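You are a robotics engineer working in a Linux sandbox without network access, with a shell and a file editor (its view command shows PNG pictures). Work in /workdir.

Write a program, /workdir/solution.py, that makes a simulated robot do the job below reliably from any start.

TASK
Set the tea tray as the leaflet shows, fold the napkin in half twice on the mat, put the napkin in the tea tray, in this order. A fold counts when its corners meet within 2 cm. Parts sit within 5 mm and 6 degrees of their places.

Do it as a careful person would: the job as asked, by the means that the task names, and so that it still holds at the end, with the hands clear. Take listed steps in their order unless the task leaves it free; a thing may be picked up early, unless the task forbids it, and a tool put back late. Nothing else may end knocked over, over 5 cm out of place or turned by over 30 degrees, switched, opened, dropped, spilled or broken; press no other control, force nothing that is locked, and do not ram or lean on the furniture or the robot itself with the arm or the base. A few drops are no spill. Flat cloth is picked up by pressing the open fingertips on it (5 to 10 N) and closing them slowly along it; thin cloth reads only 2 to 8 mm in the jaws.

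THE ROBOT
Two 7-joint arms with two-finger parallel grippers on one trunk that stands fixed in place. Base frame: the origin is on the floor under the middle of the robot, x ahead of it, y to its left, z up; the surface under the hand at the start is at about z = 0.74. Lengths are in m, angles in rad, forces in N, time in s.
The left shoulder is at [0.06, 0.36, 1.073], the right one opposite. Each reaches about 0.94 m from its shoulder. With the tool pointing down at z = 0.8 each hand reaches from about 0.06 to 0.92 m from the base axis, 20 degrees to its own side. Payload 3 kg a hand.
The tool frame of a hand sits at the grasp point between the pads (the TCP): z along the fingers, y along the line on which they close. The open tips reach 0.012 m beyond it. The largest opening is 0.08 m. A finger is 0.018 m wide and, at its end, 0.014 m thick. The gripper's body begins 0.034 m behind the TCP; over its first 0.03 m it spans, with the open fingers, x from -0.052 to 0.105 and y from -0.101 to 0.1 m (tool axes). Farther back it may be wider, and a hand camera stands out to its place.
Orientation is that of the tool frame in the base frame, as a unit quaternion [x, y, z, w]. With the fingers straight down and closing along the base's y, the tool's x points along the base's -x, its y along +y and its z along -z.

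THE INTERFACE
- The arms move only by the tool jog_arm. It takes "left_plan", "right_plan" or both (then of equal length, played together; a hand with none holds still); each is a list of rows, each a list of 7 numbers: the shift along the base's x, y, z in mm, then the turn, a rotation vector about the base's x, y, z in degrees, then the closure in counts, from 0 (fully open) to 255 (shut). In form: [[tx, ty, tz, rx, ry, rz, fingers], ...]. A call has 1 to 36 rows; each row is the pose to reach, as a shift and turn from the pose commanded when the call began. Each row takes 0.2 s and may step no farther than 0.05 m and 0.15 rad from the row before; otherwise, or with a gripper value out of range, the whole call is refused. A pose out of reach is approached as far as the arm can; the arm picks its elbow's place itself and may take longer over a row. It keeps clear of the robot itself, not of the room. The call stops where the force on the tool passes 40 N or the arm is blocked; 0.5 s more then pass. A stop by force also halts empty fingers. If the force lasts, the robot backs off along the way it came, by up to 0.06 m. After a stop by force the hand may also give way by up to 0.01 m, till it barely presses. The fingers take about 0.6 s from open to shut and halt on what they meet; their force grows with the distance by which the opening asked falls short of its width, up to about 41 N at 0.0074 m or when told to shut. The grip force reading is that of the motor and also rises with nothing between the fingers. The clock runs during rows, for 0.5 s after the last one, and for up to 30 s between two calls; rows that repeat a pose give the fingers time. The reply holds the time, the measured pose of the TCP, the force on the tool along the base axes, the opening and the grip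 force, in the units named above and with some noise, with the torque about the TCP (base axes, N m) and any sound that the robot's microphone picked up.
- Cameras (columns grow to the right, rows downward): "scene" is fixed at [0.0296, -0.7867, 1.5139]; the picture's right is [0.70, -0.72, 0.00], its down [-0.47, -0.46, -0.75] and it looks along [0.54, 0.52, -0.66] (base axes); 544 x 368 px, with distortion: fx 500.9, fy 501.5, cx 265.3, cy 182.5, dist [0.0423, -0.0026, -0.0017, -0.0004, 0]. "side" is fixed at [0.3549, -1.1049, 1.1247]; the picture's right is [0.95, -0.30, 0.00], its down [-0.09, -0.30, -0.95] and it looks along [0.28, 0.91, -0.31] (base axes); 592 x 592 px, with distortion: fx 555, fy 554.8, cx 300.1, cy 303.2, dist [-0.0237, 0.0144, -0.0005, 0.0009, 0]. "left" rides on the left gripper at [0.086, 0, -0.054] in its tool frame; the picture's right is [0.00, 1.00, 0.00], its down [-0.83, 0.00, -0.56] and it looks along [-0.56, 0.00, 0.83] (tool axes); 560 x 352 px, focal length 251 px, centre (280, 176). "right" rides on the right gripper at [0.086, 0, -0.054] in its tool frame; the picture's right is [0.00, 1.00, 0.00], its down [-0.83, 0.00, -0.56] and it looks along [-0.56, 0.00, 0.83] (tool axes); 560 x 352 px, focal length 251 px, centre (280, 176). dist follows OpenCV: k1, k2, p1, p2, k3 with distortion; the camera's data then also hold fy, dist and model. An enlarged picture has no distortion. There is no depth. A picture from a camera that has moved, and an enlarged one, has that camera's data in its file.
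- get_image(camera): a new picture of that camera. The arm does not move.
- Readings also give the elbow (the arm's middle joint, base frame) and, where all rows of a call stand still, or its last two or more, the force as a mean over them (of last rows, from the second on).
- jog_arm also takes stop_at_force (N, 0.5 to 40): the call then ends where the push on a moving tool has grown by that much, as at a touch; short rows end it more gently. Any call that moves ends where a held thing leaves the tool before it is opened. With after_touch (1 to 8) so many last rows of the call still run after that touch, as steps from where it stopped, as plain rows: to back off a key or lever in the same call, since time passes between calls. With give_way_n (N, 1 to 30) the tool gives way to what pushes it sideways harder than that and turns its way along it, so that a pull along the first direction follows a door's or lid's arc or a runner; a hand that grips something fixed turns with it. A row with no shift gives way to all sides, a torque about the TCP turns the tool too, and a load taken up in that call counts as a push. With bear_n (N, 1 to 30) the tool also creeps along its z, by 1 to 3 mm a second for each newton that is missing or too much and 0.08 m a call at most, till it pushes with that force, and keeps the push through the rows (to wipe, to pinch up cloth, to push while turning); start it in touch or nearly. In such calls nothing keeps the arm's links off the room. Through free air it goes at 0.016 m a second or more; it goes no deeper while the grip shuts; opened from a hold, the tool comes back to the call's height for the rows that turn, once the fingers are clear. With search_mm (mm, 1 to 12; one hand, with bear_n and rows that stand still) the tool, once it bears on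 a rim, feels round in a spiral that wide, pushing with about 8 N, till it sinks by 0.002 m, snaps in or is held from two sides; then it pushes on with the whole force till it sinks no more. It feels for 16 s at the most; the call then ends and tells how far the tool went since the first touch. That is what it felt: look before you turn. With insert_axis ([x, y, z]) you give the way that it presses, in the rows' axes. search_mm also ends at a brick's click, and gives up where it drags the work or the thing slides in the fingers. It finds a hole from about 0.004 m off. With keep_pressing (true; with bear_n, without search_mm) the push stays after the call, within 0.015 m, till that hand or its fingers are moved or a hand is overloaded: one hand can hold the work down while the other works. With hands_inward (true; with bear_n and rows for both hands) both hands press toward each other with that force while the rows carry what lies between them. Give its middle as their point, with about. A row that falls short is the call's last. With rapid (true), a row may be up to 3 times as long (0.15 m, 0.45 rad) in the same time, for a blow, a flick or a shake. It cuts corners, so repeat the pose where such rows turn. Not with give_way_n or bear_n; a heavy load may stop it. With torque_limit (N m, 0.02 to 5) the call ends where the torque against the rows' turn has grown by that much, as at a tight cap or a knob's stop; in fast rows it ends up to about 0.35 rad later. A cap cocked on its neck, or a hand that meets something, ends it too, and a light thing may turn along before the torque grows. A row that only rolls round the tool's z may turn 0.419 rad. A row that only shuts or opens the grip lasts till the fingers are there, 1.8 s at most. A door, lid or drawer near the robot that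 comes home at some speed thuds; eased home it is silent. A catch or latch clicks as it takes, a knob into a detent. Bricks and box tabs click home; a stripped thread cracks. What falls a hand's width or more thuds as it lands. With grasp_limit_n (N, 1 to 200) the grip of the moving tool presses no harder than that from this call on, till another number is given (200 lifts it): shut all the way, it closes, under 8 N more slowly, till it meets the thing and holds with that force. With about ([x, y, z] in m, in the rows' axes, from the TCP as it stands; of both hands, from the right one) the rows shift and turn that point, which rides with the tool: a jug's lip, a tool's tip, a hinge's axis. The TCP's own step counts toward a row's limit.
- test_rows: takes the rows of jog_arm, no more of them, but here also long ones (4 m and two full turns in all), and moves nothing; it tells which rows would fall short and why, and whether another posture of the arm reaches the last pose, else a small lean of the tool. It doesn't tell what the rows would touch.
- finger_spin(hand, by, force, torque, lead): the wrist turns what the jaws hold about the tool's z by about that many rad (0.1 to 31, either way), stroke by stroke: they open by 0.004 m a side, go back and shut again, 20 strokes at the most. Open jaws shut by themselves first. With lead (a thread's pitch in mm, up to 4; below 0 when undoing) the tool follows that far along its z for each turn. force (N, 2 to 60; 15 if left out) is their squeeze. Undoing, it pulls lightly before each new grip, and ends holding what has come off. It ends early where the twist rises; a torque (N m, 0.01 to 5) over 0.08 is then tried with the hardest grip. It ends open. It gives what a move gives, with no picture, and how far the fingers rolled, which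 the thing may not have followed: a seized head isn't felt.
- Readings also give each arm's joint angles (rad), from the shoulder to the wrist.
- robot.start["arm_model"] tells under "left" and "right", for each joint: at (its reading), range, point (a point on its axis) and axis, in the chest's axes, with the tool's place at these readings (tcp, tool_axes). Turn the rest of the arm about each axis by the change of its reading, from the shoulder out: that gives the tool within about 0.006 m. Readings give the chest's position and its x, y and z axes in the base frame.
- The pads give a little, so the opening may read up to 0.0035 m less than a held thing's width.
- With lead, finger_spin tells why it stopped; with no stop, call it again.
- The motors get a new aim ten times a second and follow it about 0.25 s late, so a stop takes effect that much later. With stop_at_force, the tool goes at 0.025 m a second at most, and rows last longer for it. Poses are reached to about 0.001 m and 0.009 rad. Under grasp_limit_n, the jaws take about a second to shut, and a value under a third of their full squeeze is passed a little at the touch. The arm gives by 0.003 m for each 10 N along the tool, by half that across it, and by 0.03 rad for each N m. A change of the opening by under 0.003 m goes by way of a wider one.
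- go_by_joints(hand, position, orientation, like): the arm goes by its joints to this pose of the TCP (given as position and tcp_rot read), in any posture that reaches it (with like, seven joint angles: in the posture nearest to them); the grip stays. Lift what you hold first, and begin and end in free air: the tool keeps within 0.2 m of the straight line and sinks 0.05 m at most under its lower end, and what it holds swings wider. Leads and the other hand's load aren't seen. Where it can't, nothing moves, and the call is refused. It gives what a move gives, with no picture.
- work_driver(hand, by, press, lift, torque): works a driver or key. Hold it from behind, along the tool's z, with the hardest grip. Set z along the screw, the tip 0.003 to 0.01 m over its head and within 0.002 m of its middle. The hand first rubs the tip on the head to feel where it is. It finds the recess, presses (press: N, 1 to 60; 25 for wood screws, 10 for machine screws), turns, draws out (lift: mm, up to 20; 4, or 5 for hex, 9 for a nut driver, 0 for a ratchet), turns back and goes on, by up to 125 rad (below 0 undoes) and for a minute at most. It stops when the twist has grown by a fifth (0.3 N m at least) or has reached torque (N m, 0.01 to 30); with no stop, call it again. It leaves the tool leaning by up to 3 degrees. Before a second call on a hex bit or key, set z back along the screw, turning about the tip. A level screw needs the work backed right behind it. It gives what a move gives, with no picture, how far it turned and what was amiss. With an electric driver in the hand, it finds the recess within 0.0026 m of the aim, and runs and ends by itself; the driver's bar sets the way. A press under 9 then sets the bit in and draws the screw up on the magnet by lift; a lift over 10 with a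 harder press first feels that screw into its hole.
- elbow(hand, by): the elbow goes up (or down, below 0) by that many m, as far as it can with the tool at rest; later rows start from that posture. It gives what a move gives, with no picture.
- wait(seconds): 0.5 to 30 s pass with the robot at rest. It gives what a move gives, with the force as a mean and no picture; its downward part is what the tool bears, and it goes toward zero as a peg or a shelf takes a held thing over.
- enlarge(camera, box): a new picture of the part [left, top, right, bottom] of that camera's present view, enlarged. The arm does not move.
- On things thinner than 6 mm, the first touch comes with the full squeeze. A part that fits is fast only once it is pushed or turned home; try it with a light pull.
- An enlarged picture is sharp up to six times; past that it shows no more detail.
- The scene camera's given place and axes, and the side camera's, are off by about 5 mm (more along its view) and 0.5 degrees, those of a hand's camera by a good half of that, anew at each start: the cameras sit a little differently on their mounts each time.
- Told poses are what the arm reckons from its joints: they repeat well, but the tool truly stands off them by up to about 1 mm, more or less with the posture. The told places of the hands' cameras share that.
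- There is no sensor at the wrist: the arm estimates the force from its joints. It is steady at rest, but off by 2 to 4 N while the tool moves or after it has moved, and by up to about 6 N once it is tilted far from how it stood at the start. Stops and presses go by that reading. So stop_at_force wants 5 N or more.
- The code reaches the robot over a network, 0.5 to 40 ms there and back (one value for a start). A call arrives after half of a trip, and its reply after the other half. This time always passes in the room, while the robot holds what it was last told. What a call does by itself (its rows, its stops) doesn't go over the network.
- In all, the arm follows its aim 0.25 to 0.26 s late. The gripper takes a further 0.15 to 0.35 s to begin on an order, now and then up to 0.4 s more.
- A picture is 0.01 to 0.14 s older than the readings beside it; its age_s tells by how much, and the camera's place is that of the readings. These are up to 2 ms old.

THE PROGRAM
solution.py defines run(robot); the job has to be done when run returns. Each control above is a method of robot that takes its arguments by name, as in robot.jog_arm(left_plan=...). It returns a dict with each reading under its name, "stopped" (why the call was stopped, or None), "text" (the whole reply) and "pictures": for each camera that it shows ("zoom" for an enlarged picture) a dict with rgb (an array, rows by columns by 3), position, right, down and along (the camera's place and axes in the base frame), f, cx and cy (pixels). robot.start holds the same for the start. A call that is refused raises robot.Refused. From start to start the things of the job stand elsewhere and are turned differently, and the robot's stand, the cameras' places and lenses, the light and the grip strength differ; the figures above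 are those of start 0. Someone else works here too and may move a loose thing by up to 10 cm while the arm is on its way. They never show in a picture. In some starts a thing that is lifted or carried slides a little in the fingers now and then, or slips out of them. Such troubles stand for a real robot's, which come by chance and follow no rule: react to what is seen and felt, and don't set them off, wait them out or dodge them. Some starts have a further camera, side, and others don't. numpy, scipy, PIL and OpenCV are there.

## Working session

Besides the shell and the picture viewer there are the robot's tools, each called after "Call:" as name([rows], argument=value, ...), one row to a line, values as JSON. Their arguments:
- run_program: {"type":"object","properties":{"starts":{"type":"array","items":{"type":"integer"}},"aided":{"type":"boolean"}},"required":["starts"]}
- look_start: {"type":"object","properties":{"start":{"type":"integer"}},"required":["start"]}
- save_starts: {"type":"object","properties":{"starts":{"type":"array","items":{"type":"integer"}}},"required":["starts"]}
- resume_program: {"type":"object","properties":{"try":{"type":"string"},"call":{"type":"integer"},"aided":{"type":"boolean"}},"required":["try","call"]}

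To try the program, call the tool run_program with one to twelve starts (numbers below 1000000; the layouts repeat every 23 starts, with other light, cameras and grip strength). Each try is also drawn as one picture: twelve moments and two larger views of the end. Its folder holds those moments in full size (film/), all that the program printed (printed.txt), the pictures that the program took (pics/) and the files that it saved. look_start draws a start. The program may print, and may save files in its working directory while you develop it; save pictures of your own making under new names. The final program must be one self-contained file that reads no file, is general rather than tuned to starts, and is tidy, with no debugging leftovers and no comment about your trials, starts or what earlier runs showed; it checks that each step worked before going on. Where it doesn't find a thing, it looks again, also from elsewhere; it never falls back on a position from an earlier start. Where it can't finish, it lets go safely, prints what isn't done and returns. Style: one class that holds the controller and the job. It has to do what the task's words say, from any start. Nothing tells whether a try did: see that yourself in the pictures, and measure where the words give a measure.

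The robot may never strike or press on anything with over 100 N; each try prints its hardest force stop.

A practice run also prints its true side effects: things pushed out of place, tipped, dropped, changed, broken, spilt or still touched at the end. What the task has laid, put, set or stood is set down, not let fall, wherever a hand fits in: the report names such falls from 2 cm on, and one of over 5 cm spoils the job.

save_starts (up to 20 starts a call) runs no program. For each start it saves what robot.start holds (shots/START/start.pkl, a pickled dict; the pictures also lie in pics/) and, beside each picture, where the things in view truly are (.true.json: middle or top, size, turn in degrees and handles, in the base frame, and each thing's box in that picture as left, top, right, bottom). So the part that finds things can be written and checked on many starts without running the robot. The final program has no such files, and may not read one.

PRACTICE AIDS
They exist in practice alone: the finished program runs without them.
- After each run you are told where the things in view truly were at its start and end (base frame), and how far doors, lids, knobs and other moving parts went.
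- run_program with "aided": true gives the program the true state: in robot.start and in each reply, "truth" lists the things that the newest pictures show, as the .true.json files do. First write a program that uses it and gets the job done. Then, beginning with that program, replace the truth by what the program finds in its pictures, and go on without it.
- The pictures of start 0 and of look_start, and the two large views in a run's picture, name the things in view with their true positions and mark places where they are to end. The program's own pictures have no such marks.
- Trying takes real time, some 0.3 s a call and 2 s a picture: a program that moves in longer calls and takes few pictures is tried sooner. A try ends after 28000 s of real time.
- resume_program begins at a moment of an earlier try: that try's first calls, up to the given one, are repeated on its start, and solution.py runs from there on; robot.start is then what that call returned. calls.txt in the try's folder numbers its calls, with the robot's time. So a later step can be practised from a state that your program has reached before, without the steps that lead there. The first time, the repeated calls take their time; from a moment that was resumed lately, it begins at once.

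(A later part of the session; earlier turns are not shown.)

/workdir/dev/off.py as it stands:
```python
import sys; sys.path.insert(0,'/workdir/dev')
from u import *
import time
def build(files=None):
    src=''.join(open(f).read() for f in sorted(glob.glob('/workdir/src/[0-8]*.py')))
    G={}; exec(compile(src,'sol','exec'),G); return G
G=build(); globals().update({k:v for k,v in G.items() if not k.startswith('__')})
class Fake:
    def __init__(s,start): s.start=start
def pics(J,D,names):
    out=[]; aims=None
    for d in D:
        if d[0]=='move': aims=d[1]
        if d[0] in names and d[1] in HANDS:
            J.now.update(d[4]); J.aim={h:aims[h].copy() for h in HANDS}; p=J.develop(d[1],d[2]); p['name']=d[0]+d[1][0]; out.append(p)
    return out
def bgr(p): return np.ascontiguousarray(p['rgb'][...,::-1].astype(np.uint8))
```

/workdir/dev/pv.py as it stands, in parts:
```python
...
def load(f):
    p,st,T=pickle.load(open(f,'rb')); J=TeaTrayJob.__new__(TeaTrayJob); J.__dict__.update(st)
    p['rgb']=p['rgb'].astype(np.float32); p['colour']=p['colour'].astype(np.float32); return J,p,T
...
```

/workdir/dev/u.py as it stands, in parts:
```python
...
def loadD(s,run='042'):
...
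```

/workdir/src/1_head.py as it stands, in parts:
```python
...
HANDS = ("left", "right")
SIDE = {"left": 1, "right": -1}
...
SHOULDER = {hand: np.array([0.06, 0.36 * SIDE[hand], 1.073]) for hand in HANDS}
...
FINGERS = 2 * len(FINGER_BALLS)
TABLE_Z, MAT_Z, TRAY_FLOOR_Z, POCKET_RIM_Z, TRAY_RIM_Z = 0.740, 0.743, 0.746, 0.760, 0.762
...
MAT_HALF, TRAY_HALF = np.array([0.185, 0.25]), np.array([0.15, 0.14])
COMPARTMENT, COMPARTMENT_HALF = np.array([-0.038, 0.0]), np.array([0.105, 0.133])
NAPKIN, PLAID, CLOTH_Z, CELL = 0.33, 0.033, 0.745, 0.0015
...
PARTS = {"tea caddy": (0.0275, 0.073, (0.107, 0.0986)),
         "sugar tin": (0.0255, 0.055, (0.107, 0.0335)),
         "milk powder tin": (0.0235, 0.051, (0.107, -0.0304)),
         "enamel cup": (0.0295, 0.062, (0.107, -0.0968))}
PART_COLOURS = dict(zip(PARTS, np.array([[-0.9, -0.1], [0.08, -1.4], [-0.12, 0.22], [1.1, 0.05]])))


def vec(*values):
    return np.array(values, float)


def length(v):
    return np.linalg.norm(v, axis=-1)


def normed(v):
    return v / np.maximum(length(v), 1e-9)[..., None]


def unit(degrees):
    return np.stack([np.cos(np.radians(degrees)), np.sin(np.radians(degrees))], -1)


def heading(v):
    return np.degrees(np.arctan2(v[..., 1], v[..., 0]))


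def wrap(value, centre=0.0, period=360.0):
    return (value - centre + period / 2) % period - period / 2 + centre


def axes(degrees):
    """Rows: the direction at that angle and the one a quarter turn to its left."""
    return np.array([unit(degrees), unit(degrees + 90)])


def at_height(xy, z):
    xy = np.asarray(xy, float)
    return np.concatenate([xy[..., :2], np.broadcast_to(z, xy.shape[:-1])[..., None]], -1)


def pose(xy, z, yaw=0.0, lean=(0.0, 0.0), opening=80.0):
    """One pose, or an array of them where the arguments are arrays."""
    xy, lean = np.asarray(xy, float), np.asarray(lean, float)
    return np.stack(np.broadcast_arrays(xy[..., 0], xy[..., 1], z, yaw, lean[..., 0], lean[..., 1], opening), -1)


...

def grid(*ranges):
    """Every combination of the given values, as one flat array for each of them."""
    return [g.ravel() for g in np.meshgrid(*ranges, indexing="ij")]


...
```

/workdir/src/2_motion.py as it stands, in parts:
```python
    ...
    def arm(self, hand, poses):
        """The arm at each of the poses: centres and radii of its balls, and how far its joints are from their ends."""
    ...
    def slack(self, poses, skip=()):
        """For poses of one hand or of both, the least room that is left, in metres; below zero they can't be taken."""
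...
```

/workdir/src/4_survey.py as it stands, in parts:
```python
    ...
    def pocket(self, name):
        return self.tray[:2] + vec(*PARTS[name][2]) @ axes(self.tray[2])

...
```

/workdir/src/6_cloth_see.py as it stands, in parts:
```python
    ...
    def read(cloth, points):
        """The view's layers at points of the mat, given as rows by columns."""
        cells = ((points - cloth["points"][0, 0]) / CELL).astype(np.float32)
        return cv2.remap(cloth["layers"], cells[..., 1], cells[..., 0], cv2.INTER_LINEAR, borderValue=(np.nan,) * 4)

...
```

View /workdir/dev/a.png

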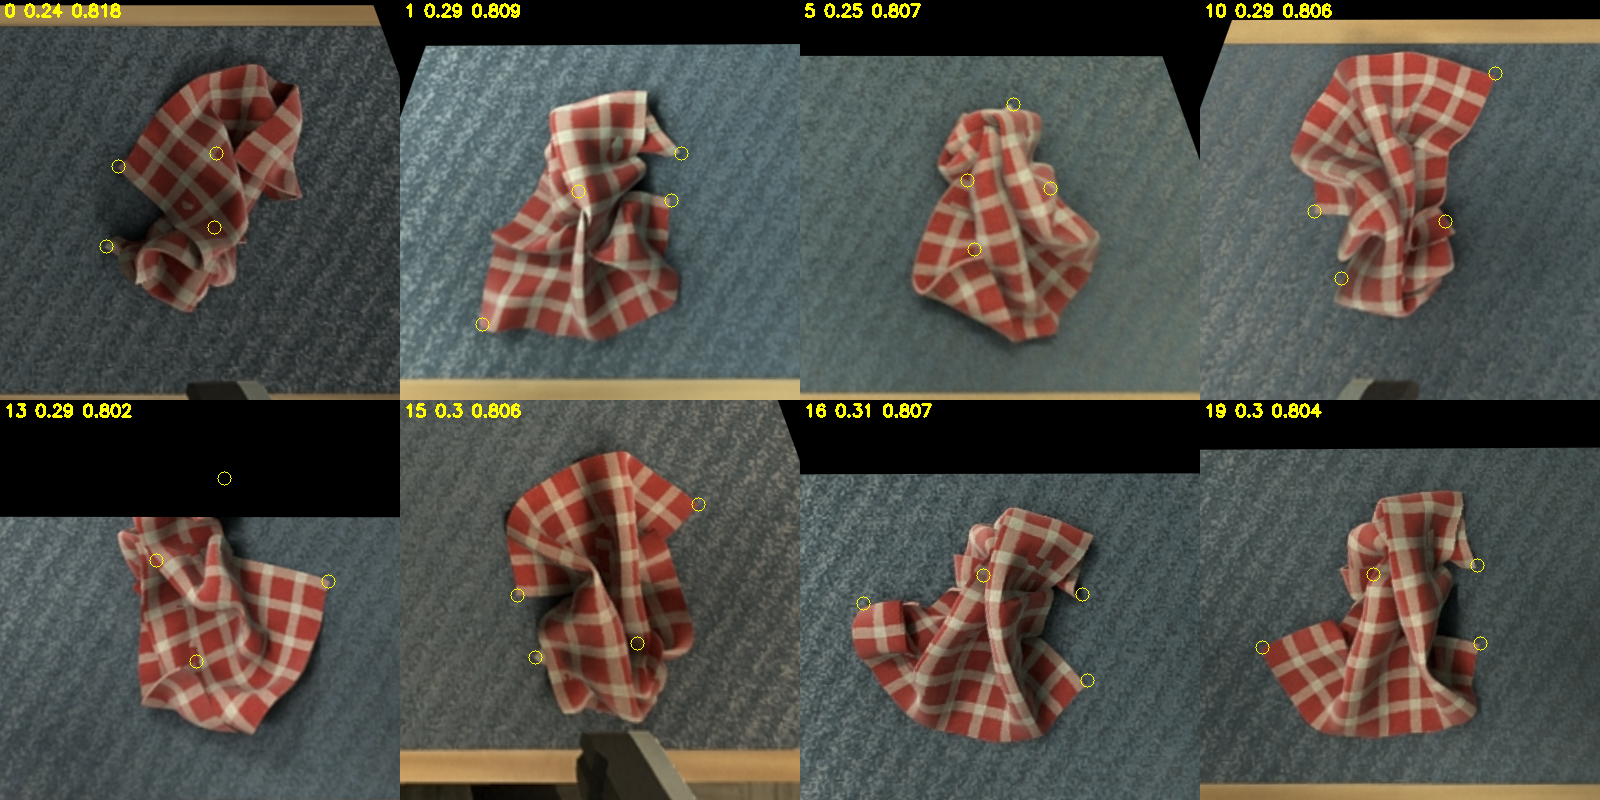

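```bash
cd /workdir/dev; cat > t8.py <<'E'
from pv import *
L={}
for s in range(23):
    try: D,T,P=loadD(s,'042')
    except Exception:
        try: D,T,P=loadD(s,'043')
        except Exception as e: print(s,'none'); continue
    if s==0: print({k:{a:b for a,b in v.items() if a not in('box',)} for k,v in T.items() if 'leaf' in k or 'table' in k or 'mat' in k})
    lf=[v for k,v in T.items() if 'leaf' in k]
    print(s,'mat',T['matT']['top'][:2],T['matT'].get('yaw'),'tray',T['tea tray']['centre'][:2],T['tea tray']['yaw'],'leaf',[(v.get('centre') or v.get('top'),v.get('yaw')) for v in lf], 'nap',T['napkin']['centre'][:2])
E
python3 t8.py; ls ../runs | grep -E '^04[4-8]' | tr '\n' ' '
```

```text
{'matT': {'name': 'mat', 'top': [0.57, 0.045, 0.743], 'size': [0.5, 0.37], 'yaw': -90.0}, 'tea tray leaflet': {'name': 'tea tray leaflet', 'centre': [0.925, -0.056, 0.873], 'size': [0.42, 0.193, 0.265], 'yaw': -87.0, 'tilt': 0, 'foot_top_z': [0.74, 1.005]}}
0 mat [0.57, 0.045] -90.0 tray [0.597, -0.429] 28.0 leaf [([0.925, -0.056, 0.873], -87.0)] nap [0.58, 0.03]
1 mat [0.73, -0.045] 90.0 tray [0.684, 0.454] -78.0 leaf [([0.378, 0.017, 0.873], 91.0)] nap [0.728, -0.033]
2 none
3 none
4 none
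5 mat [0.73, -0.045] 90.0 tray [0.637, 0.391] 179.0 leaf [([0.393, -0.007, 0.873], 98.0)] nap [0.742, -0.022]
6 none
7 none
8 none
9 none
10 mat [0.67, 0.045] -90.0 tray [0.68, -0.398] -83.0 leaf [([0.998, -0.202, 0.873], -94.0)] nap [0.694, 0.019]
11 none
12 none
13 mat [0.78, -0.145] 90.0 tray [0.761, 0.34] -158.0 leaf [([0.439, 0.02, 0.873], 88.0)] nap [0.8, -0.156]
14 none
15 mat [0.57, 0.045] -90.0 tray [0.613, -0.407] 161.0 leaf [([0.912, -0.065, 0.873], -90.0)] nap [0.537, 0.023]
16 mat [0.73, -0.045] 90.0 tray [0.69, 0.423] -111.0 leaf [([0.384, 0.138, 0.873], 88.0)] nap [0.754, -0.08]
17 none
18 none
19 mat [0.73, -0.195] 90.0 tray [0.695, 0.275] -62.0 leaf [([0.373, -0.061, 0.873], 89.0)] nap [0.73, -0.207]
20 mat [0.73, -0.195] 90.0 tray [0.715, 0.281] 28.0 leaf [([0.366, -0.138, 0.873], 89.0)] nap [0.724, -0.12]
21 none
22 none
044_start17 045_start17 046_start17 047_start17 048_start14 048_start17 048_start2 048_start21 048_start3 048_start4 048_start7 048_start8 
```

```bash
cd /workdir/dev; cat > t9.py <<'E'
from pv import *
import cProfile
f=sorted(glob.glob('/workdir/runs/048_start17/p*.pkl'))[-1]; J,p,T=load(f)
r=np.random.default_rng(0); n=20000
P=pose(r.uniform(.4,.8,(n,2)),.8,r.uniform(-90,90,n),r.uniform(-20,20,(n,2)))
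t=time.time(); J.arm('left',P); print(time.time()-t)
t=time.time(); J.slack({'left':P}); print(time.time()-t)
t=time.time(); J.slack({'left':P,'right':P}); print(time.time()-t)
print(J.leaflet,J.mat,J.tray,J.wall,J.table)
for z in (.757,.93,1.09,1.2):
    out=[]
    for lean in (0,15,30,45,60):
        d=np.arange(.3,1.1,.005); P=pose(np.c_[.06+d,0*d+.36],z,-45,(lean,0)); out.append(d[J.arm('left',P)[2]>.005].max().round(3))
    print(z,out)
E
python3 t9.py
```

```text
0.09990215301513672
0.24646735191345215
0.7192931175231934
[ 0.4906 -0.0817 -6.5     0.2102] [ 0.7291 -0.0168  0.0836] [  0.7032   0.3139 351.025 ] -0.6449999999999998 [[ 0.266 -0.62 ]
 [ 0.954  0.572]]Traceback (most recent call last):
  File "/workdir/dev/t9.py", line 13, in <module>
    d=np.arange(.3,1.1,.005); P=pose(np.c_[.06+d,0*d+.36],z,-45,(lean,0)); out.append(d[J.arm('left',P)[2]>.005].max().round(3))
                                                                                      ~~~~~~~~~~~~~~~~~~~~~~~~~~~~~~^^
    return umr_maximum(a, axis, None, out, keepdims, initial, where)
ValueError: zero-size array to reduction operation maximum which has no identity
```

```bash
cd /workdir/dev; sed -i 's/>.005\].max()/>.005].max(initial=0)/; s/(0,15,30,45,60)/(0,10,20,30,40,50)/' t9.py; python3 t9.py | tail -4; cat old/e5.py | head -70
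```

```text
0.757 [np.float64(0.785), np.float64(0.815), np.float64(0.84), np.float64(0.86), np.float64(0.0), np.float64(0.0)]
0.93 [np.float64(0.79), np.float64(0.825), np.float64(0.86), np.float64(0.885), np.float64(0.905), np.float64(0.0)]
1.09 [np.float64(0.755), np.float64(0.795), np.float64(0.835), np.float64(0.87), np.float64(0.895), np.float64(0.915)]
1.2 [np.float64(0.71), np.float64(0.755), np.float64(0.795), np.float64(0.835), np.float64(0.865), np.float64(0.895)]
def run(robot):
    s=B2(robot)
    n=s.T('napkin'); c=V(*n['centre']); m=V(*s.T('mat')['top']) if s.T('mat') else V(c[0],.07,.743)
    def look(name):
        b=s.pos('right')
        s.go(right=[((b[0],b[1],max(b[2],.95)),),((m[0]-.02,m[1]-.1,1.05),ori(0,-20,0),0)])
        p=s.zoom('right',s.box(m,.18,.25)); s.save(p,name); s.log(name); return p
    def park():
        a,b=s.pos('left'),s.pos('right')
        s.go(left=[(a,None,130)],right=[(b,None,130)],hold=2)
        s.go(left=[(a+[0,0,.1],),((.5,.42,1.1),)],right=[(b+[0,0,.1],),(b+[0,0,.3],)])
    s.go(left=[((.5,.42,1.1),)])
    p=look('top')
    s.go(right=[((.5,-.35,1.1),ori(0))])
    s.corner('left',2,p,.035,42)
    P=s.pos('left')
    s.smooth(left=[((P[0],P[1],.9),),((m[0],m[1]-.18,1.2),ori(-90))],hold=3)
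    s.smooth(left=[((m[0],m[1]-.16,1.16),),((m[0],m[1]+.1,.9),),((m[0],m[1]+.3,.80),)])
    p=look('lay')
    s.corner('right',0,p,.035,42)
    a,b=s.pos('left'),s.pos('right'); x=m[0]+.12
    s.smooth(left=[(a+[0,0,.05],),((x,m[1]+.18,1.03),ori(-90))],right=[(b+[0,0,.05],),((x,m[1]-.18,1.03),ori(90))])
    s.smooth(left=[((x,m[1]+.18,.96),),((x-.24,m[1]+.18,.76),)],right=[((x,m[1]-.18,.96),),((x-.24,m[1]-.18,.76),)])
    park()
    p=look('tri'); C=s.C()
    i=1 if C[1,0]>C[3,0] else 3
    s.go(right=[((.5,-.35,1.1),ori(0))])
    s.corner('left',2,p,.04,44)
    s.corner('right',i,p,.04,46,near=90)
    a,b=s.pos('left'),s.pos('right'); x=m[0]+.15
    s.smooth(left=[(a+[0,0,.05],),((x,m[1]+.11,1.09),ori(-110))],right=[(b+[0,0,.05],),((x,m[1]-.11,1.09),ori(110))])
    s.go(left=[((x,m[1]+.2,1.09),)],right=[((x,m[1]-.2,1.09),)],step=.005,stop_at_force=5)
    s.log('stretched')
    s.save(s.zoom('scene',s.box([x,m[1],.9],.1,.25,.15)),'hang')
    a,b=s.pos('left'),s.pos('right'); a[1]-=.008; b[1]+=.008
    s.smooth(left=[((x+.02,a[1],1.02),),((x-.28,a[1],.762),)],right=[((x+.02,b[1],1.02),),((x-.28,b[1],.762),)])
    park()
    p=look('flat'); C=s.C()
    far=sorted(np.argsort(-C[:,0])[:2],key=lambda i:-C[i,1])
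    e=C[far[0]]-C[far[1]]; e[2]=0; e/=np.linalg.norm(e); nrm=V(-e[1],e[0],0); ang=np.degrees(np.arctan2(e[1],e[0]))-90
    s.go(right=[((.5,-.35,1.1),ori(0))])
    for h,i,sg in(('left',far[0],1),('right',far[1],-1)):
        for w in (30,38,46):
            q=C[i]-e*sg*.018+nrm*(w/2000+.014)
            if s.pin(h,q,ori(ang-90*sg),w,shift=nrm*w/2000): break
            s.go(**{h:[(s.pos(h)+[0,0,.05],)]})
        s.save(s.pic(h),'grip')
    a,b=s.pos('left'),s.pos('right'); d=np.linalg.norm(a-b)/2; y=m[1]
    def two(*w,**k): s.smooth(left=[((x,y+d,z),ori(-90)) for x,z in w],right=[((x,y-d,z),ori(90)) for x,z in w],**k)
    two((a[0]-.03,.85),(m[0]+.13,1.07),hold=5)
    s.save(s.zoom('scene',s.box([m[0]+.13,m[1],.9],.1,.25,.15)),'hang')
    two((m[0]+.13,1.01),(m[0]-.05,.89))
    s.save(s.pic('left'),'half'); s.log('half'); C=s.C(); x=C[C[:,2]<.76,0].mean()
    two((x-.09,.86),(x-.03,.81),(x-.04,.765))
    s.log('landed')
    park()
    look('fold1')
```

```bash
cd /workdir; python3 - <<'E'
s=open('src/1_head.py').read()
s=s.replace('''PART_COLOURS = dict(zip(PARTS, np.array([[-0.9, -0.1], [0.08, -1.4], [-0.12, 0.22], [1.1, 0.05]])))
''','''PART_COLOURS = dict(zip(PARTS, np.array([[-0.9, -0.1], [0.08, -1.4], [-0.12, 0.22], [1.1, 0.05]])))

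# The ways to lift the napkin and lay it down, each in a frame whose x is the way that it is drawn.
# holds: y and yaw of the hands; way: their x and height; covers: the cloth's x range and half width;
# then: the next way, with its grips (x, y, yaw); sweep: the fingers close toward the inner one.
PINCH_Z, TILTS = 0.758, (0, 11, 22, -12, -24, -32)
LAY = dict(opening=46, sweep=False, tilts=(TILTS, TILTS), flips=(0, 180), exact=True, press=False, leave=0.0, speed=0.08)
ROUGH = dict(LAY, exact=False, press=True, speed=0.13)
LAYS = {
    "rope": dict(ROUGH, holds=((0, 180),), way=((-0.43, 1.19), (-0.34, 1.08), (-0.04, 0.79), (0, 0.77)),
                 covers=(-0.43, 0.03, 0.07), then=("triangle", (0, 0, 180), (-0.39, 0, 0))),
    "triangle": dict(ROUGH, holds=((0.185, -90), (-0.185, 90)), way=((-0.27, 1.01), (-0.2, 0.94), (0, 0.77)),
                     covers=(-0.22, 0.01, 0.21), then=("rough", (0, 0.185, -90), (-0.19, 0, 0))),
    "rough": dict(ROUGH, holds=((0.125, -135), (-0.125, 135)), way=((-0.34, 1.09), (-0.26, 1.0), (0, 0.77)),
                  covers=(-0.3, 0.03, 0.165), then=("sheet", (-0.28, -0.145, 90), (-0.28, 0.145, -90))),
    "sheet": dict(LAY, holds=((0.144, -90), (-0.144, 90)), way=((-0.34, 1.09), (-0.26, 1.0), (0, 0.77)), speed=0.11,
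                  covers=(-0.28, 0.05, 0.165), then=("first", (-0.115, 0.143, -90), (-0.115, -0.143, 90)),
                  opening=52, sweep=True, press=True, leave=0.026),
    "first": dict(LAY, holds=((0.142, -90), (-0.142, 90)), way=((-0.2, 0.93), (-0.12, 0.87), (0, 0.765)), opening=44,
                  covers=(-0.16, 0.01, 0.165), then=("second", (0, 0, 180), (-0.153, 0, 0))),
    "second": dict(LAY, holds=((0.0765, -90), (-0.0765, 90)), way=((-0.24, 0.94), (-0.18, 0.89), (-0.05, 0.785), (0, 0.77)),
                   covers=(-0.16, 0.01, 0.085), then=("carry", (-0.015, 0, 90)), opening=44, leave=0.012, speed=0.07,
                   tilts=((14,), (22,)), flips=(0,)),
    "carry": dict(LAY, holds=((0, 90),), way=((-0.2, 0.99), (-0.2, 0.925), (-0.14, 0.875), (-0.04, 0.79), (0, 0.768)),
                  covers=(-0.145, 0.025, 0.085), then=None, opening=36, sweep=True, leave=0.018, speed=0.07),
}
''')
s=s.replace('''def grid(*ranges):''','''def placed(frames, local):
    """Places (x, y, yaw) that are given in the frames (x, y, yaw), in the base frame."""
    frames, local = np.asarray(frames, float), np.asarray(local, float)
    xy = frames[..., :2] + local[..., :1] * unit(frames[..., 2]) + local[..., 1:2] * unit(frames[..., 2] + 90)
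    return at_height(xy, frames[..., 2] + local[..., 2])


def pick_along(values, index):
    """From the last axis but one of the values, the entries that the index names."""
    return np.take_along_axis(values, index[..., None, None], -2)[..., 0, :]


def grid(*ranges):''')
open('src/1_head.py','w').write(s)
E
cat > src/7_cloth.py <<'E'

    # ---------------------------------------------------------------- planning a lay

    def assignments(self, name):
        """The ways to give the holds of a lay to the hands."""
        return [(self.tray_hand,)] if name == "carry" else list(itertools.permutations(HANDS, len(LAYS[name]["holds"])))

    @staticmethod
    def handy(hand, xy, yaw):
        """The yaw, taken round to where the wrist has its range at that place."""
        return wrap(yaw, heading(xy - SHOULDER[hand][:2]) - 45 * SIDE[hand])

    @staticmethod
    def crowding(room, wanted=0.015):
        return 20 * np.maximum(wanted - room, 0) + 200 * np.maximum(-room, 0)

    def pinches(self, name, hold, hand, grips, z=PINCH_Z, wanted=0.015):
        """The poses, by flip and tilt, in which the hand can take the grips (x, y, yaw), and what each costs."""
        lay, xy = LAYS[name], grips[..., None, None, :2]
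        tilts = vec(*lay["tilts"][hold])
        yaw = self.handy(hand, xy, grips[..., None, None, 2] + vec(*lay["flips"])[:, None])
        poses = pose(xy, z, yaw, tilts[:, None] * unit(yaw), lay["opening"])
        return poses, self.crowding(self.slack({hand: poses}), wanted) + 0.0002 * tilts ** 2 * (len(tilts) > 1)

    def footprint(self, name, sites):
        """Points of the napkin as it lies after the lay at these sites."""
        back, front, half = LAYS[name]["covers"]
        x, y = grid(np.linspace(back, front, 5), np.linspace(-half, half, 5))
        return placed(sites[..., None, :], np.c_[x, y, 0 * x])[..., :2]

    def sites(self, name):
        """The best frames (x, y, yaw) for a lay, with their costs: on the mat, clear of things, good for the next grips."""
        lay = LAYS[name]
        to_end = (-np.mean(lay["covers"][:2]), 0, 0)
        if name == "carry":
            return placed(placed(self.tray, [[*COMPARTMENT, turn] for turn in (90, -90)]), to_end), np.zeros(2)
        x, y, yaw = grid(np.linspace(-0.14, 0.1, 9), np.linspace(-0.15, 0.15, 9), np.arange(0, 360, 15))
        sites = placed(placed(self.mat, np.c_[x, y, yaw]), to_end)
        cloth = self.footprint(name, sites)
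        overhang = np.maximum((abs((cloth - self.mat[:2]) @ axes(self.mat[2]).T) - self.mat_half).max(-1) + 0.015, 0)
        off_table = np.maximum(self.table[0] - cloth, cloth - self.table[1]).max(-1)
        room = np.minimum(self.room(at_height(cloth, CLOTH_Z + 0.01)), -off_table).min(-1)
        costs = ((6 if lay["exact"] else 2) * (overhang.max(-1) + 3 * overhang.mean(-1))
                 + 0.5 * self.crowding(room, 0.04) + 0.3 * np.hypot(x, y))
        best = np.argsort(costs)[:1100]
        sites, costs = sites[best], costs[best]
        then, *grips = lay["then"]
        ahead = []
        for hands in self.assignments(then):
            chosen, total = {}, 0
            for hold, hand in enumerate(hands):
                poses, own = self.pinches(then, hold, hand, placed(sites, grips[hold]), PINCH_Z + 0.04, 0.035)
                own = own.reshape(len(sites), -1)
                chosen[hand], total = pick_along(poses.reshape(len(sites), -1, 7), own.argmin(1)), total + own.min(1)
            ahead.append(total + 0.5 * self.crowding(self.slack(chosen), 0))
        costs += 0.7 * np.min(ahead, 0)
        best = np.argsort(costs)[:220]
        return sites[best], costs[best]

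    def leaned(self, hand, poses, tilts):
        """The poses, each with the lean that suits it best, and what they cost; near the mat both tips stay level."""
        along = [tilt * unit(poses[..., 3]) for tilt in tilts]
        outward = normed(poses[..., :2] - SHOULDER[hand][:2]) * np.clip((poses[..., 2:3] - 0.78) / 0.1, 0, 1)
        leans = np.stack(along + [along[0] + angle * outward for angle in (14, 28, 40)], -2)
        options = pose(poses[..., None, :2], poses[..., None, 2], poses[..., None, 3], leans, 0)
        costs = self.crowding(self.slack({hand: options})) + 0.0001 * length(leans - along[0][..., None, :]) ** 2
        return pick_along(options, costs.argmin(-1)), costs.min(-1)

    def plan_lay(self, name, choices):
        """The best of the choices (cost, grips) for a lay: its site and each hand's poses from the pinch on; or None."""
        lay, options = LAYS[name], []
        if not choices:
            return None
        sites, site_costs = self.sites(name)
        for (cost, grips), hands in itertools.product(choices, self.assignments(name)):
            starts, start_costs = self.first_poses(name, hands, grips)
            if start_costs.min() > 1.2:
                continue
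            swing = wrap(sites[:, 2] - 90 - heading(grips[-1, :2] - grips[0, :2])) if len(hands) == 2 else 0 * site_costs
            totals, ways = (cost + site_costs + 2e-5 * swing ** 2)[:, None, None] + start_costs, []
            for hold, hand in enumerate(hands):
                aside, yaw = lay["holds"][hold]
                places = placed(sites[:, None], [(x, aside, yaw) for x, _ in lay["way"]])[:, None]
                twist = wrap(sites[:, 2] + yaw - grips[hold, 2] - swing)
                first = starts[hand][:, 0, 3] if hold == 0 else starts[hand][0, :, 3]
                yaws = (first + (swing + twist)[:, None])[..., None]
                if len(hands) == 1:
                    yaws = self.handy(hand, places[..., -1:, :2], yaws)
                way, costs = self.leaned(hand, pose(places, vec(*lay["way"])[:, 1], yaws), lay["tilts"][hold])
                totals = totals + np.expand_dims(costs.max(-1), 2 - hold)
                ways.append(way)
            for site, *flips in np.transpose(np.unravel_index(np.argsort(totals, None)[:8], totals.shape)):
                options.append((totals[(site, *flips)], sites[site],
                                {hand: [starts[hand][tuple(flips)], *ways[hold][site, flips[hold]]] for hold, hand in enumerate(hands)}))
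        plans = []
        for cost, site, ways in sorted(options, key=lambda option: option[0])[:16]:
            ways = self.lifted(name, ways)
            rows = self.rows({hand: way[0] for hand, way in ways.items()}, ways, 0.1, 30)
            plans.append((cost + self.crowding(self.slack(rows).min(), 0.005), site, ways))
        cost, site, ways = min(plans, key=lambda plan: plan[0], default=(np.inf, None, None))
        return dict(name=name, cost=cost, site=site, ways=ways) if cost < 6 else None

    def first_poses(self, name, hands, grips):
        """The best poses for taking the grips, and their costs, by the flip of the first hand and of the second."""
        poses, costs = {}, 0
        for hold, hand in enumerate(hands):
            own, own_costs = self.pinches(name, hold, hand, grips[hold])
            poses[hand] = own[:, None, :, None] if hold == 0 else own[None, :, None, :]
            costs = costs + (own_costs[:, None, :, None] if hold == 0 else own_costs[None, :, None, :])
        shape = (*costs.shape[:2], -1)
        poses = {hand: np.broadcast_to(own, (*costs.shape, 7)).reshape(*shape, 7) for hand, own in poses.items()}
        costs = costs.reshape(shape) + self.crowding(self.slack(poses), 0.004)
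        return {hand: pick_along(own, costs.argmin(-1)) for hand, own in poses.items()}, costs.min(-1)

    def lifted(self, name, ways):
        """The ways with the poses that lead from the pinch up to where the napkin hangs, turning about the hands' middle."""
        ends = np.array([way[:2] for way in ways.values()])
        middles, spans = ends[..., :2].mean(0), ends[0, :, :2] - ends[-1, :, :2]
        swing = wrap(heading(spans[1]) - heading(spans[0]))
        shares = vec(0, 0, 0.2, 0.4, 0.6, 0.8)
        heights = vec(0.2, 0.9, 1, 1, 1, 1) if LAYS[name]["exact"] else vec(0.1, 0.4, 0.7, 0.9, 1, 1)
        line = np.interp(shares, (0, 1), length(spans))[:, None] * unit(heading(spans[0]) + shares * swing)
        result = {}
        for hold, (hand, way) in enumerate(ways.items()):
            xy = middles[0] + shares[:, None] * (middles[1] - middles[0]) + (0.5 - hold) * line
            poses = pose(xy, way[0][2] + heights * (way[1][2] - way[0][2]), way[0][3] + shares * (way[1][3] - way[0][3]))
            result[hand] = np.array([way[0], *self.leaned(hand, poses, [way[0][4:6] @ unit(way[0][3])])[0], *way[1:]])
        return result
E
cat > dev/t10.py <<'E'
from pv import *
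def state(s):
    f=sorted(glob.glob(f'/workdir/runs/0[45]*_start{s}/p*.pkl'))[-1]; J,p,T=load(f)
    J.parts={n:at_height(J.pocket(n),TRAY_FLOOR_Z) for n in PARTS}; J.load={h:None for h in HANDS}; return J
if __name__=='__main__':
  for s in sys.argv[1:]:
    J=state(s); print('start',s,'mat',J.mat,'leaf',J.leaflet,'tray',J.tray)
    name='rope'; grips=np.array([[*J.mat[:2],30]])
    while True:
        t=time.time(); pl=J.plan_lay(name,[(0,grips),(0,grips[::-1])][:1+(name in('triangle','rough'))])
        if not pl: print('  ',name,'none'); break
        rows=J.rows({h:w[0] for h,w in pl['ways'].items()},pl['ways'],.1,30); c=J.footprint(name,pl['site'])
        oh=(abs((c-J.mat[:2])@axes(J.mat[2]).T)-J.mat_half).max()
        print(f"   {name:8s} {time.time()-t:.1f}s cost {pl['cost']:.2f} room {J.slack(rows).min():.3f} mid {(c.mean(0)-J.mat[:2]).round(2)} dir {wrap(pl['site'][2]):.0f} over {oh:.3f}",*[f"{h[0]} {w[0][3]:.0f}>{w[-1][3]:.0f} t{w[0][4:6]@unit(w[0][3]):.0f} L{length(w[:,4:6]).max():.0f}" for h,w in pl['ways'].items()])
        if not LAYS[name]['then']: break
        name,*g=LAYS[name]['then']; grips=placed(pl['site'],g)
E
cd dev; python3 t10.py 17 14 21 4
```

```text
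start 17 mat [ 0.7291 -0.0168  0.0836] leaf [ 0.4906 -0.0817 -6.5     0.2102] tray [  0.7032   0.3139 351.025 ]
   rope     1.1s cost 0.88 room 0.032 mid [-0.11 -0.08] dir 90 over 0.182 r 210>90 t0 L0
   triangle 1.2s cost 0.94 room 0.018 mid [-0.05 -0.08] dir 0 over 0.162 l 90>90 t-12 L24 r 90>90 t0 L0
   rough    1.3s cost 1.88 room 0.009 mid [-0.05 -0.  ] dir -180 over 0.042 r 0>45 t0 L28 l -90>-45 t-12 L40
   sheet none
start 14 mat [ 0.6701  0.0441 -0.3729] leaf [  0.9027  -0.1448 174.5      0.2109] tray [  0.6643  -0.4279 276.1   ]
   rope     1.0s cost 0.01 room 0.033 mid [-0.05  0.  ] dir -90 over -0.020 l -150>-90 t0 L0
   triangle 1.2s cost 0.00 room 0.033 mid [ 0.01 -0.  ] dir -0 over -0.040 l -90>-90 t0 L0 r 90>90 t0 L0
   rough    1.2s cost 0.14 room 0.017 mid [-0.02  0.  ] dir -0 over -0.000 l -90>-135 t0 L0 r -0>135 t0 L0
   sheet    0.9s cost 0.34 room 0.020 mid [-0.02 -0.04] dir 180 over -0.000 r 90>90 t0 L28 l -90>-90 t-12 L28
   first none
start 21 mat [ 0.7308 -0.1448  0.0334] leaf [ 0.5176 -0.0693 -2.      0.2102] tray [  0.6868   0.3553 157.875 ]
   rope     0.9s cost 0.01 room 0.022 mid [-0.05 -0.  ] dir 90 over -0.020 r 210>90 t0 L0
   triangle 1.1s cost 0.15 room 0.015 mid [-0.05  0.04] dir 0 over -0.003 l -90>-90 t0 L0 r -90>-90 t0 L0
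   rough    1.3s cost 2.33 room -0.001 mid [-0.02  0.15] dir 0 over 0.065 l 90>45 t-12 L22 r 0>135 t-12 L32
   sheet none
start 4 mat [ 0.7274 -0.0925 -0.2278] leaf [0.4816 0.069  3.     0.21  ] tray [  0.6936   0.376  104.5   ]
   rope     1.1s cost 0.02 room 0.028 mid [-0.08  0.  ] dir 90 over -0.017 r 210>90 t0 L0
   triangle 1.3s cost 0.03 room 0.022 mid [-0.05  0.  ] dir -0 over -0.018 l -90>-90 t0 L0 r 90>90 t0 L0
   rough    1.2s cost 0.99 room 0.014 mid [-0.05  0.04] dir -0 over 0.032 l -90>-135 t0 L32 r -0>135 t0 L0
   sheet none
```

```bash
cd /workdir/dev; cat > t11.py <<'E'
from t10 import *
def why(J,rows):
    out=[]
    for h,P in rows.items():
        c,r,j=J.arm(h,P); rm=(J.room(c)-r).min(1); fl=(c[:,FINGERS:,2]-r[FINGERS:]).min(1)-MAT_Z+.008
        out.append(f"{h[0]} joint {j.min():.3f}@{j.argmin()} room {rm.min():.3f}@{rm.argmin()} floor {fl.min():.3f}")
    s=J.slack(rows); return ' '.join(out)+f" all {s.min():.3f}@{s.argmin()}/{len(s)}"
if __name__=='__main__':
  for s in sys.argv[1:]:
    J=state(s); name='rope'; grips=np.array([[*J.mat[:2],30]])
    while True:
        pl=J.plan_lay(name,[(0,grips),(0,grips[::-1])][:1+(name in('triangle','rough'))])
        if not pl: break
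        if not LAYS[name]['then']: break
        name,*g=LAYS[name]['then']; grips=placed(pl['site'],g)
    print(s,name,grips)
    for hands in J.assignments(name): print(hands,J.first_poses(name,hands,grips)[1].ravel())
    si,c=J.sites(name); print(si[:3],c[:3])
    old=J.lifted
    def lf(n,w):
        r=old(n,w); rows=J.rows({h:x[0] for h,x in r.items()},r,.1,30); print(why(J,rows)); return r
    J.lifted=lf; J.plan_lay(name,[(0,grips)])
E
python3 t11.py 14 17 | cut -c1-170 | awk 'NR<12 || (NR>22&&NR<34)'; python3 -c "
from pv import *
f=sorted(glob.glob('/workdir/runs/048_start17/p*.pkl'))[-1]; J,p,T=load(f); print(T['matT'],T['tea tray'])"
```

```text
14 first [[  0.6489  -0.1363  89.6271]
 [  0.6507   0.1497 269.6271]]
('left', 'right') [25.1953 20.0312 20.1052 18.1129]
('right', 'left') [0.     0.0288 0.0288 0.0576]
[[  0.6805   0.119   89.6271]
 [  0.6796  -0.031  269.6271]
 [  0.6808   0.1565  89.6271]] [0.0508 0.0508 0.0594]
r joint 0.030@37 room 0.063@0 floor 0.064 l joint 0.018@24 room 0.107@30 floor 0.064 all -0.063@31/38
r joint 0.021@37 room 0.063@0 floor 0.047 l joint 0.023@24 room 0.110@37 floor 0.064 all -0.069@29/38
r joint 0.046@0 room 0.063@0 floor 0.064 l joint 0.023@24 room 0.094@31 floor 0.057 all -0.070@37/38
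r joint 0.030@37 room 0.063@0 floor 0.064 l joint 0.017@24 room 0.126@37 floor 0.059 all -0.062@31/38
{'name': 'mat', 'top': [0.73, -0.145, 0.743], 'size': [0.5, 0.37], 'yaw': 90.0} {'name': 'tea tray', 'centre': [0.704, 0.314, 0.751], 'size': [0.3, 0.28, 0.022], 'yaw': -9.0, 'tilt': 0, 'foot_top_z': [0.74, 0.762]}
```

```bash
cd /workdir; python3 - <<'E'
s=open('src/7_cloth.py').read()
a=s.index('        then, *grips = lay["then"]'); b=s.index('    def leaned(')
s=s[:a]+'''        costs += self.ease(name, placed(sites[:, None], [(0, *hold) for hold in lay["holds"]]), 0.015)
        best = np.argsort(costs)[:700]
        sites, costs = sites[best], costs[best]
        costs += 0.7 * self.ease(lay["then"][0], placed(sites[:, None], lay["then"][1:]), 0.035)
        best = np.argsort(costs)[:220]
        return sites[best], costs[best]

    def ease(self, name, grips, wanted):
        """What it costs to have the hands just over each of these sets of grips."""
        costs = []
        for hands in self.assignments(name):
            chosen, total = {}, 0
            for hold, hand in enumerate(hands):
                poses, own = self.pinches(name, hold, hand, grips[:, hold], PINCH_Z + 0.025, wanted)
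                own = own.reshape(len(grips), -1)
                chosen[hand], total = pick_along(poses.reshape(len(grips), -1, 7), own.argmin(1)), total + own.min(1)
            costs.append(total + 0.5 * self.crowding(self.slack(chosen), 0))
        return np.min(costs, 0)

'''+s[b:]
s=s.replace('''                ways.append(way)
''','''                ways.append(way)
            if len(hands) == 2:
                both = np.broadcast_arrays(ways[0][:, :, None], ways[1][:, None])
                totals += self.crowding(self.slack(dict(zip(hands, both))).min(-1), 0.008)
''')
s=s.replace("best = np.argsort(costs)[:1100]","best = np.argsort(costs)[:1200]")
open('src/7_cloth.py','w').write(s)
s=open('dev/t10.py').read()
s=s.replace("J.load={h:None for h in HANDS}; return J","J.load={h:None for h in HANDS}; J.mat=vec(*T['matT']['top'][:2],0); J.mat_half=MAT_HALF; return J")
open('dev/t10.py','w').write(s)
E
cd dev; python3 t10.py 17 14 21 4
```

```text
start 17 mat [ 0.73  -0.145  0.   ] leaf [ 0.4906 -0.0817 -6.5     0.2102] tray [  0.7032   0.3139 351.025 ]
   rope     1.0s cost 0.01 room 0.022 mid [-0.02  0.  ] dir 90 over -0.020 r 210>90 t0 L0
   triangle 1.9s cost 0.28 room 0.014 mid [-0.05 -0.  ] dir 0 over -0.020 l -90>-90 t0 L11 r -90>-90 t0 L0
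   rough    1.8s cost 1.66 room 0.014 mid [-0.02 -0.04] dir 45 over 0.068 l -90>-90 t11 L11 r 0>180 t0 L32
   sheet none
start 14 mat [0.67  0.045 0.   ] leaf [  0.9027  -0.1448 174.5      0.2109] tray [  0.6643  -0.4279 276.1   ]
   rope     1.0s cost 0.01 room 0.032 mid [-0.05  0.  ] dir -90 over -0.020 l -150>-90 t0 L0
   triangle 1.7s cost 0.00 room 0.033 mid [0.01 0.  ] dir 0 over -0.040 l -90>-90 t0 L0 r 90>90 t0 L0
   rough    1.9s cost 0.14 room 0.016 mid [-0.02  0.  ] dir 0 over 0.000 l -90>-135 t0 L0 r 0>135 t0 L0
   sheet    1.4s cost 0.34 room 0.020 mid [-0.02 -0.04] dir -180 over 0.000 r 90>90 t0 L28 l -90>-90 t-12 L28
   first    1.1s cost 0.36 room 0.037 mid [-0.05  0.04] dir -165 over -0.010 r 90>105 t0 L14 l -90>-75 t0 L12
   second   0.4s cost 0.14 room 0.013 mid [-0.05  0.11] dir 120 over -0.019 r 15>30 t14 L14 l -165>-150 t22 L22
   carry    0.0s cost 3.49 room -0.007 mid [-0.01 -0.44] dir 6 over 0.279 r 30>-84 t11 L11
start 21 mat [ 0.73  -0.145  0.   ] leaf [ 0.5176 -0.0693 -2.      0.2102] tray [  0.6868   0.3553 157.875 ]
   rope     1.0s cost 0.01 room 0.022 mid [-0.05  0.  ] dir 90 over -0.020 r 210>90 t0 L0
   triangle 1.9s cost 0.16 room 0.015 mid [-0.05  0.04] dir 0 over -0.003 l -90>-90 t0 L0 r 90>90 t0 L0
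   rough none
start 4 mat [ 0.73  -0.095  0.   ] leaf [0.4816 0.069  3.     0.21  ] tray [  0.6936   0.376  104.5   ]
   rope     0.9s cost 0.02 room 0.028 mid [-0.08 -0.  ] dir 90 over -0.020 r 210>90 t0 L0
   triangle 1.8s cost 0.07 room 0.020 mid [-0.05  0.  ] dir 0 over -0.020 l -90>-90 t0 L0 r 90>90 t0 L0
   rough    1.9s cost 1.24 room 0.019 mid [-0.05  0.07] dir 0 over 0.030 l -90>-135 t0 L24 r 0>135 t0 L12
   sheet none
```

```bash
cd /workdir; python3 - <<'E'
s=open('src/1_head.py').read()
a=s.index('    "rough": dict('); b=s.index('    "first": dict(')
s=s[:a]+'''    "sheet": dict(ROUGH, holds=((0.125, -135), (-0.125, 135)), way=((-0.32, 1.09), (-0.25, 1.0), (0, 0.77)),
                  covers=(-0.29, 0.03, 0.165), then=("first", (-0.13, 0.143, -90), (-0.13, -0.143, 90))),
'''+s[b:]
s=s.replace('then=("rough", (0, 0.185, -90), (-0.19, 0, 0))','then=("sheet", (-0.19, 0, 0), (0, 0.185, -90))')
open('src/1_head.py','w').write(s)
s=open('src/7_cloth.py').read()
s=s.replace('''        costs += self.ease(name, placed(sites[:, None], [(0, *hold) for hold in lay["holds"]]), 0.015)
''','''        costs += self.ease(name, placed(sites[:, None], [(0, *hold) for hold in lay["holds"]]), 0.015 if lay["exact"] else -0.04)
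''')
s=s.replace("return 20 * np.maximum(wanted - room, 0) + 200 * np.maximum(-room, 0)","return 20 * np.maximum(wanted - room, 0) + 200 * np.maximum(min(wanted, 0) - room, 0)")
s=s.replace('''    def leaned(self, hand, poses, tilts):
        """The poses, each with the lean that suits it best, and what they cost; near the mat both tips stay level."""
        along = [tilt * unit(poses[..., 3]) for tilt in tilts]
        outward = normed(poses[..., :2] - SHOULDER[hand][:2]) * np.clip((poses[..., 2:3] - 0.78) / 0.1, 0, 1)
        leans = np.stack(along + [along[0] + angle * outward for angle in (14, 28, 40)], -2)
        options = pose(poses[..., None, :2], poses[..., None, 2], poses[..., None, 3], leans, 0)
        costs = self.crowding(self.slack({hand: options})) + 0.0001 * length(leans - along[0][..., None, :]) ** 2
''','''    def leaned(self, hand, poses, tilts):
        """The poses, each with the lean that suits it best, and what they cost; near the mat level tips are best."""
        along = [tilt * unit(poses[..., 3]) for tilt in tilts]
        outward = normed(poses[..., :2] - SHOULDER[hand][:2])
        leans = np.stack(along + [along[0] + angle * outward for angle in (12, 22, 32, 44)], -2)
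        options = pose(poses[..., None, :2], poses[..., None, 2], poses[..., None, 3], leans, 0)
        uneven = abs((leans * unit(options[..., 3] + 90)).sum(-1)) * (options[..., 2] < 0.78)
        costs = self.crowding(self.slack({hand: options})) + 0.0001 * length(leans - along[0][..., None, :]) ** 2 + 0.02 * uneven
''')
open('src/7_cloth.py','w').write(s)
for f in ('dev/t10.py','dev/t11.py'):
    s=open(f).read().replace("'rough'","'sheet'"); open(f,'w').write(s)
E
cd dev; python3 t10.py 17 21 4 2 7 8| cut -c1-150
```

```text
start 17 mat [ 0.73  -0.145  0.   ] leaf [ 0.4906 -0.0817 -6.5     0.2102] tray [  0.7032   0.3139 351.025 ]
   rope     1.0s cost 0.01 room 0.022 mid [-0.02  0.  ] dir 90 over -0.020 r 210>90 t0 L0
   triangle 1.8s cost 0.25 room 0.014 mid [-0.05 -0.  ] dir 0 over -0.020 l -90>-90 t0 L11 r -90>-90 t0 L0
   sheet    1.7s cost 0.50 room 0.014 mid [-0.02  0.07] dir -180 over -0.005 r 0>45 t0 L32 l -90>-45 t11 L44
   first    1.1s cost 1.24 room 0.014 mid [-0.05  0.04] dir 150 over 0.021 r 90>60 t0 L12 l -90>-120 t0 L44
   second none
start 21 mat [ 0.73  -0.145  0.   ] leaf [ 0.5176 -0.0693 -2.      0.2102] tray [  0.6868   0.3553 157.875 ]
   rope     0.9s cost 0.01 room 0.022 mid [-0.05  0.  ] dir 90 over -0.020 r 210>90 t0 L0
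   triangle 1.7s cost 0.16 room 0.015 mid [-0.05  0.04] dir 0 over -0.003 l -90>-90 t0 L0 r 90>90 t0 L0
   sheet    1.8s cost 0.59 room 0.016 mid [-0.02  0.07] dir -180 over -0.005 r 0>45 t-12 L32 l -90>-45 t11 L44
   first    1.1s cost 4.90 room 0.003 mid [-0.05  0.  ] dir 165 over -0.010 r 90>75 t0 L12 l -90>-105 t0 L32
   second none
start 4 mat [ 0.73  -0.095  0.   ] leaf [0.4816 0.069  3.     0.21  ] tray [  0.6936   0.376  104.5   ]
   rope     0.8s cost 0.02 room 0.028 mid [-0.08 -0.  ] dir 90 over -0.020 r 210>90 t0 L0
   triangle 1.8s cost 0.07 room 0.020 mid [-0.05  0.  ] dir 0 over -0.020 l -90>-90 t0 L0 r 90>90 t0 L0
   sheet    1.7s cost 0.34 room 0.017 mid [-0.05  0.07] dir 0 over 0.025 l -90>-135 t0 L12 r 0>135 t0 L12
   first    1.0s cost 1.22 room 0.007 mid [-0.05  0.04] dir -15 over -0.010 l -90>-105 t0 L11 r 90>75 t0 L0
   second   0.3s cost 0.85 room 0.001 mid [-0.05  0.07] dir -165 over -0.031 r 165>105 t14 L27 l -15>-75 t22 L22
   carry    0.0s cost 3.47 room -0.007 mid [-0.03  0.43] dir 14 over 0.288 l -75>105 t0 L12
start 2 mat [ 0.73  -0.095  0.   ] leaf [ 0.513  -0.0303  1.      0.21  ] tray [  0.7223   0.4043 334.15  ]
   rope     0.8s cost 0.02 room 0.028 mid [-0.08 -0.  ] dir 90 over -0.020 r 210>90 t0 L0
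   triangle 1.7s cost 0.09 room 0.020 mid [-0.05  0.  ] dir 0 over -0.020 l -90>-90 t0 L0 r 90>90 t0 L0
   sheet    1.7s cost 0.48 room 0.015 mid [-0.02  0.04] dir -180 over -0.005 r 0>45 t-12 L32 l -90>-45 t0 L44
   first    1.1s cost 2.10 room 0.003 mid [-0.02  0.07] dir 135 over 0.012 r 90>45 t0 L24 l 90>45 t-12 L44
   second none
start 7 mat [ 0.73  -0.045  0.   ] leaf [ 0.4841 -0.0131  2.5     0.21  ] tray [ 0.6906  0.4293 73.35  ]
   rope     1.0s cost 0.03 room 0.018 mid [-0.05  0.  ] dir 105 over -0.008 r 210>105 t0 L0
   triangle 1.6s cost 0.02 room 0.036 mid [-0.05  0.  ] dir 0 over -0.020 l -75>-90 t0 L0 r 105>90 t0 L0
   sheet    1.7s cost 0.33 room 0.021 mid [-0.05  0.04] dir 0 over 0.025 l -90>-135 t0 L12 r 0>135 t0 L12
   first    1.2s cost 1.13 room 0.011 mid [-0.05  0.  ] dir -15 over -0.010 l -90>-105 t0 L11 r 90>75 t0 L0
   second none
start 8 mat [ 0.73  -0.095  0.   ] leaf [0.4827 0.0734 2.5    0.2104] tray [  0.7285   0.3931 315.25  ]
   rope     0.9s cost 0.02 room 0.028 mid [-0.08 -0.  ] dir 90 over -0.020 r 210>90 t0 L0
   triangle 1.8s cost 0.08 room 0.020 mid [-0.05  0.  ] dir 0 over -0.020 l -90>-90 t0 L0 r 90>90 t0 L0
   sheet    1.7s cost 0.36 room 0.017 mid [-0.05  0.07] dir 0 over 0.025 l -90>-135 t0 L12 r 0>135 t0 L12
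   first    1.1s cost 1.22 room 0.007 mid [-0.05  0.04] dir -15 over -0.010 l -90>-105 t0 L11 r 90>75 t0 L0
   second   0.3s cost 0.85 room 0.001 mid [-0.05  0.07] dir -165 over -0.031 r 165>105 t14 L27 l -15>-75 t22 L22
   carry    0.0s cost 3.47 room -0.007 mid [-0.03  0.51] dir 45 over 0.385 l -75>135 t0 L32
```

```bash
cd /workdir/dev; cat > t12.py <<'E'
from t11 import *
J=state(sys.argv[1]); name=sys.argv[2]; lay=LAYS[name]; print(J.leaflet)
for yaw in range(-180,180,15):
    x,y=grid(np.linspace(-.14,.1,13),np.linspace(-.15,.2,15)); sites=placed(placed(J.mat,np.c_[x,y,0*x+yaw]),(-np.mean(lay['covers'][:2]),0,0))
    cloth=J.footprint(name,sites); oh=np.maximum((abs((cloth-J.mat[:2]))-J.mat_half).max(-1),0).max(-1); room=J.room(at_height(cloth,.755)).min(-1)
    a=J.ease(name,placed(sites[:,None],[(0,*h) for h in lay['holds']]),.01); b=J.ease(lay['then'][0],placed(sites[:,None],lay['then'][1:]),.015)
    tot=a+b+J.crowding(room,.02)+5*oh; i=tot.argmin()
    print(yaw,f"c {x[i]:.2f} {y[i]:.2f} over {oh[i]:.2f} room {room[i]:.2f} own {a[i]:.2f} next {b[i]:.2f}")
E
python3 t12.py 17 first
```

```text
[ 0.4906 -0.0817 -6.5     0.2102]
-180 c -0.06 -0.03 over 0.00 room 0.08 own 0.00 next 4.60
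-165 c -0.08 0.20 over 0.13 room -0.01 own 0.31 next 1.27
-150 c -0.06 0.17 over 0.11 room -0.01 own 0.66 next 0.29
-135 c -0.04 0.12 over 0.05 room 0.01 own 0.02 next 0.25
-120 c -0.02 0.10 over 0.02 room 0.03 own 0.00 next 0.00
-105 c -0.04 0.10 over 0.04 room 0.02 own 0.01 next 0.00
-90 c -0.04 0.20 over 0.04 room 0.02 own 3.11 next 0.05
-75 c -0.04 0.20 over 0.07 room -0.01 own 0.40 next 0.00
-60 c -0.06 0.17 over 0.08 room -0.01 own 0.26 next 0.12
-45 c -0.04 0.20 over 0.13 room -0.01 own 0.33 next 1.16
-30 c -0.08 0.20 over 0.14 room -0.01 own 0.01 next 6.88
-15 c -0.04 0.07 over 0.01 room 0.07 own 1.26 next 1.56
0 c -0.04 0.00 over 0.00 room 0.09 own 0.02 next 3.07
15 c -0.04 -0.03 over 0.00 room 0.06 own 0.00 next 3.35
30 c -0.06 0.10 over 0.04 room 0.01 own 0.00 next 4.09
45 c -0.06 0.05 over 0.05 room 0.00 own 0.02 next 0.53
60 c -0.04 0.05 over 0.04 room 0.02 own 0.16 next 0.00
75 c -0.04 0.02 over 0.04 room 0.03 own 0.10 next 0.00
90 c -0.04 0.05 over 0.02 room 0.03 own 3.11 next 0.00
105 c 0.00 0.12 over 0.00 room 0.04 own 0.10 next 0.00
120 c 0.00 0.10 over 0.01 room 0.04 own 0.02 next 0.00
135 c -0.02 0.00 over 0.01 room 0.05 own 0.00 next 0.00
150 c -0.04 0.00 over 0.01 room 0.06 own 0.00 next 0.07
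165 c -0.06 0.00 over 0.00 room 0.07 own 0.00 next 0.87
```

```bash
cd /workdir/dev; python3 t11.py 17 7| cut -c1-170 | awk 'NR<16 || (NR>24&&NR<38)'
```

```text
17 second [[  0.615   -0.07   330.    ]
 [  0.7475  -0.1465 150.    ]]
('left', 'right') [1.6428]
('right', 'left') [62.9493]
[[  0.635   -0.1075 180.    ]
 [  0.6376  -0.0881 165.    ]
 [  0.6076  -0.1256 165.    ]] [0.0128 0.0128 0.015 ]
7 second [[  0.7524  -0.0644 525.    ]
 [  0.6047  -0.0248 345.    ]]
('left', 'right') [30.4721]
('right', 'left') [1.6511]
[[  0.6676  -0.0256 165.    ]
 [  0.675   -0.0075 150.    ]
 [  0.6676  -0.0644 195.    ]] [0.003 0.003 0.003]
```

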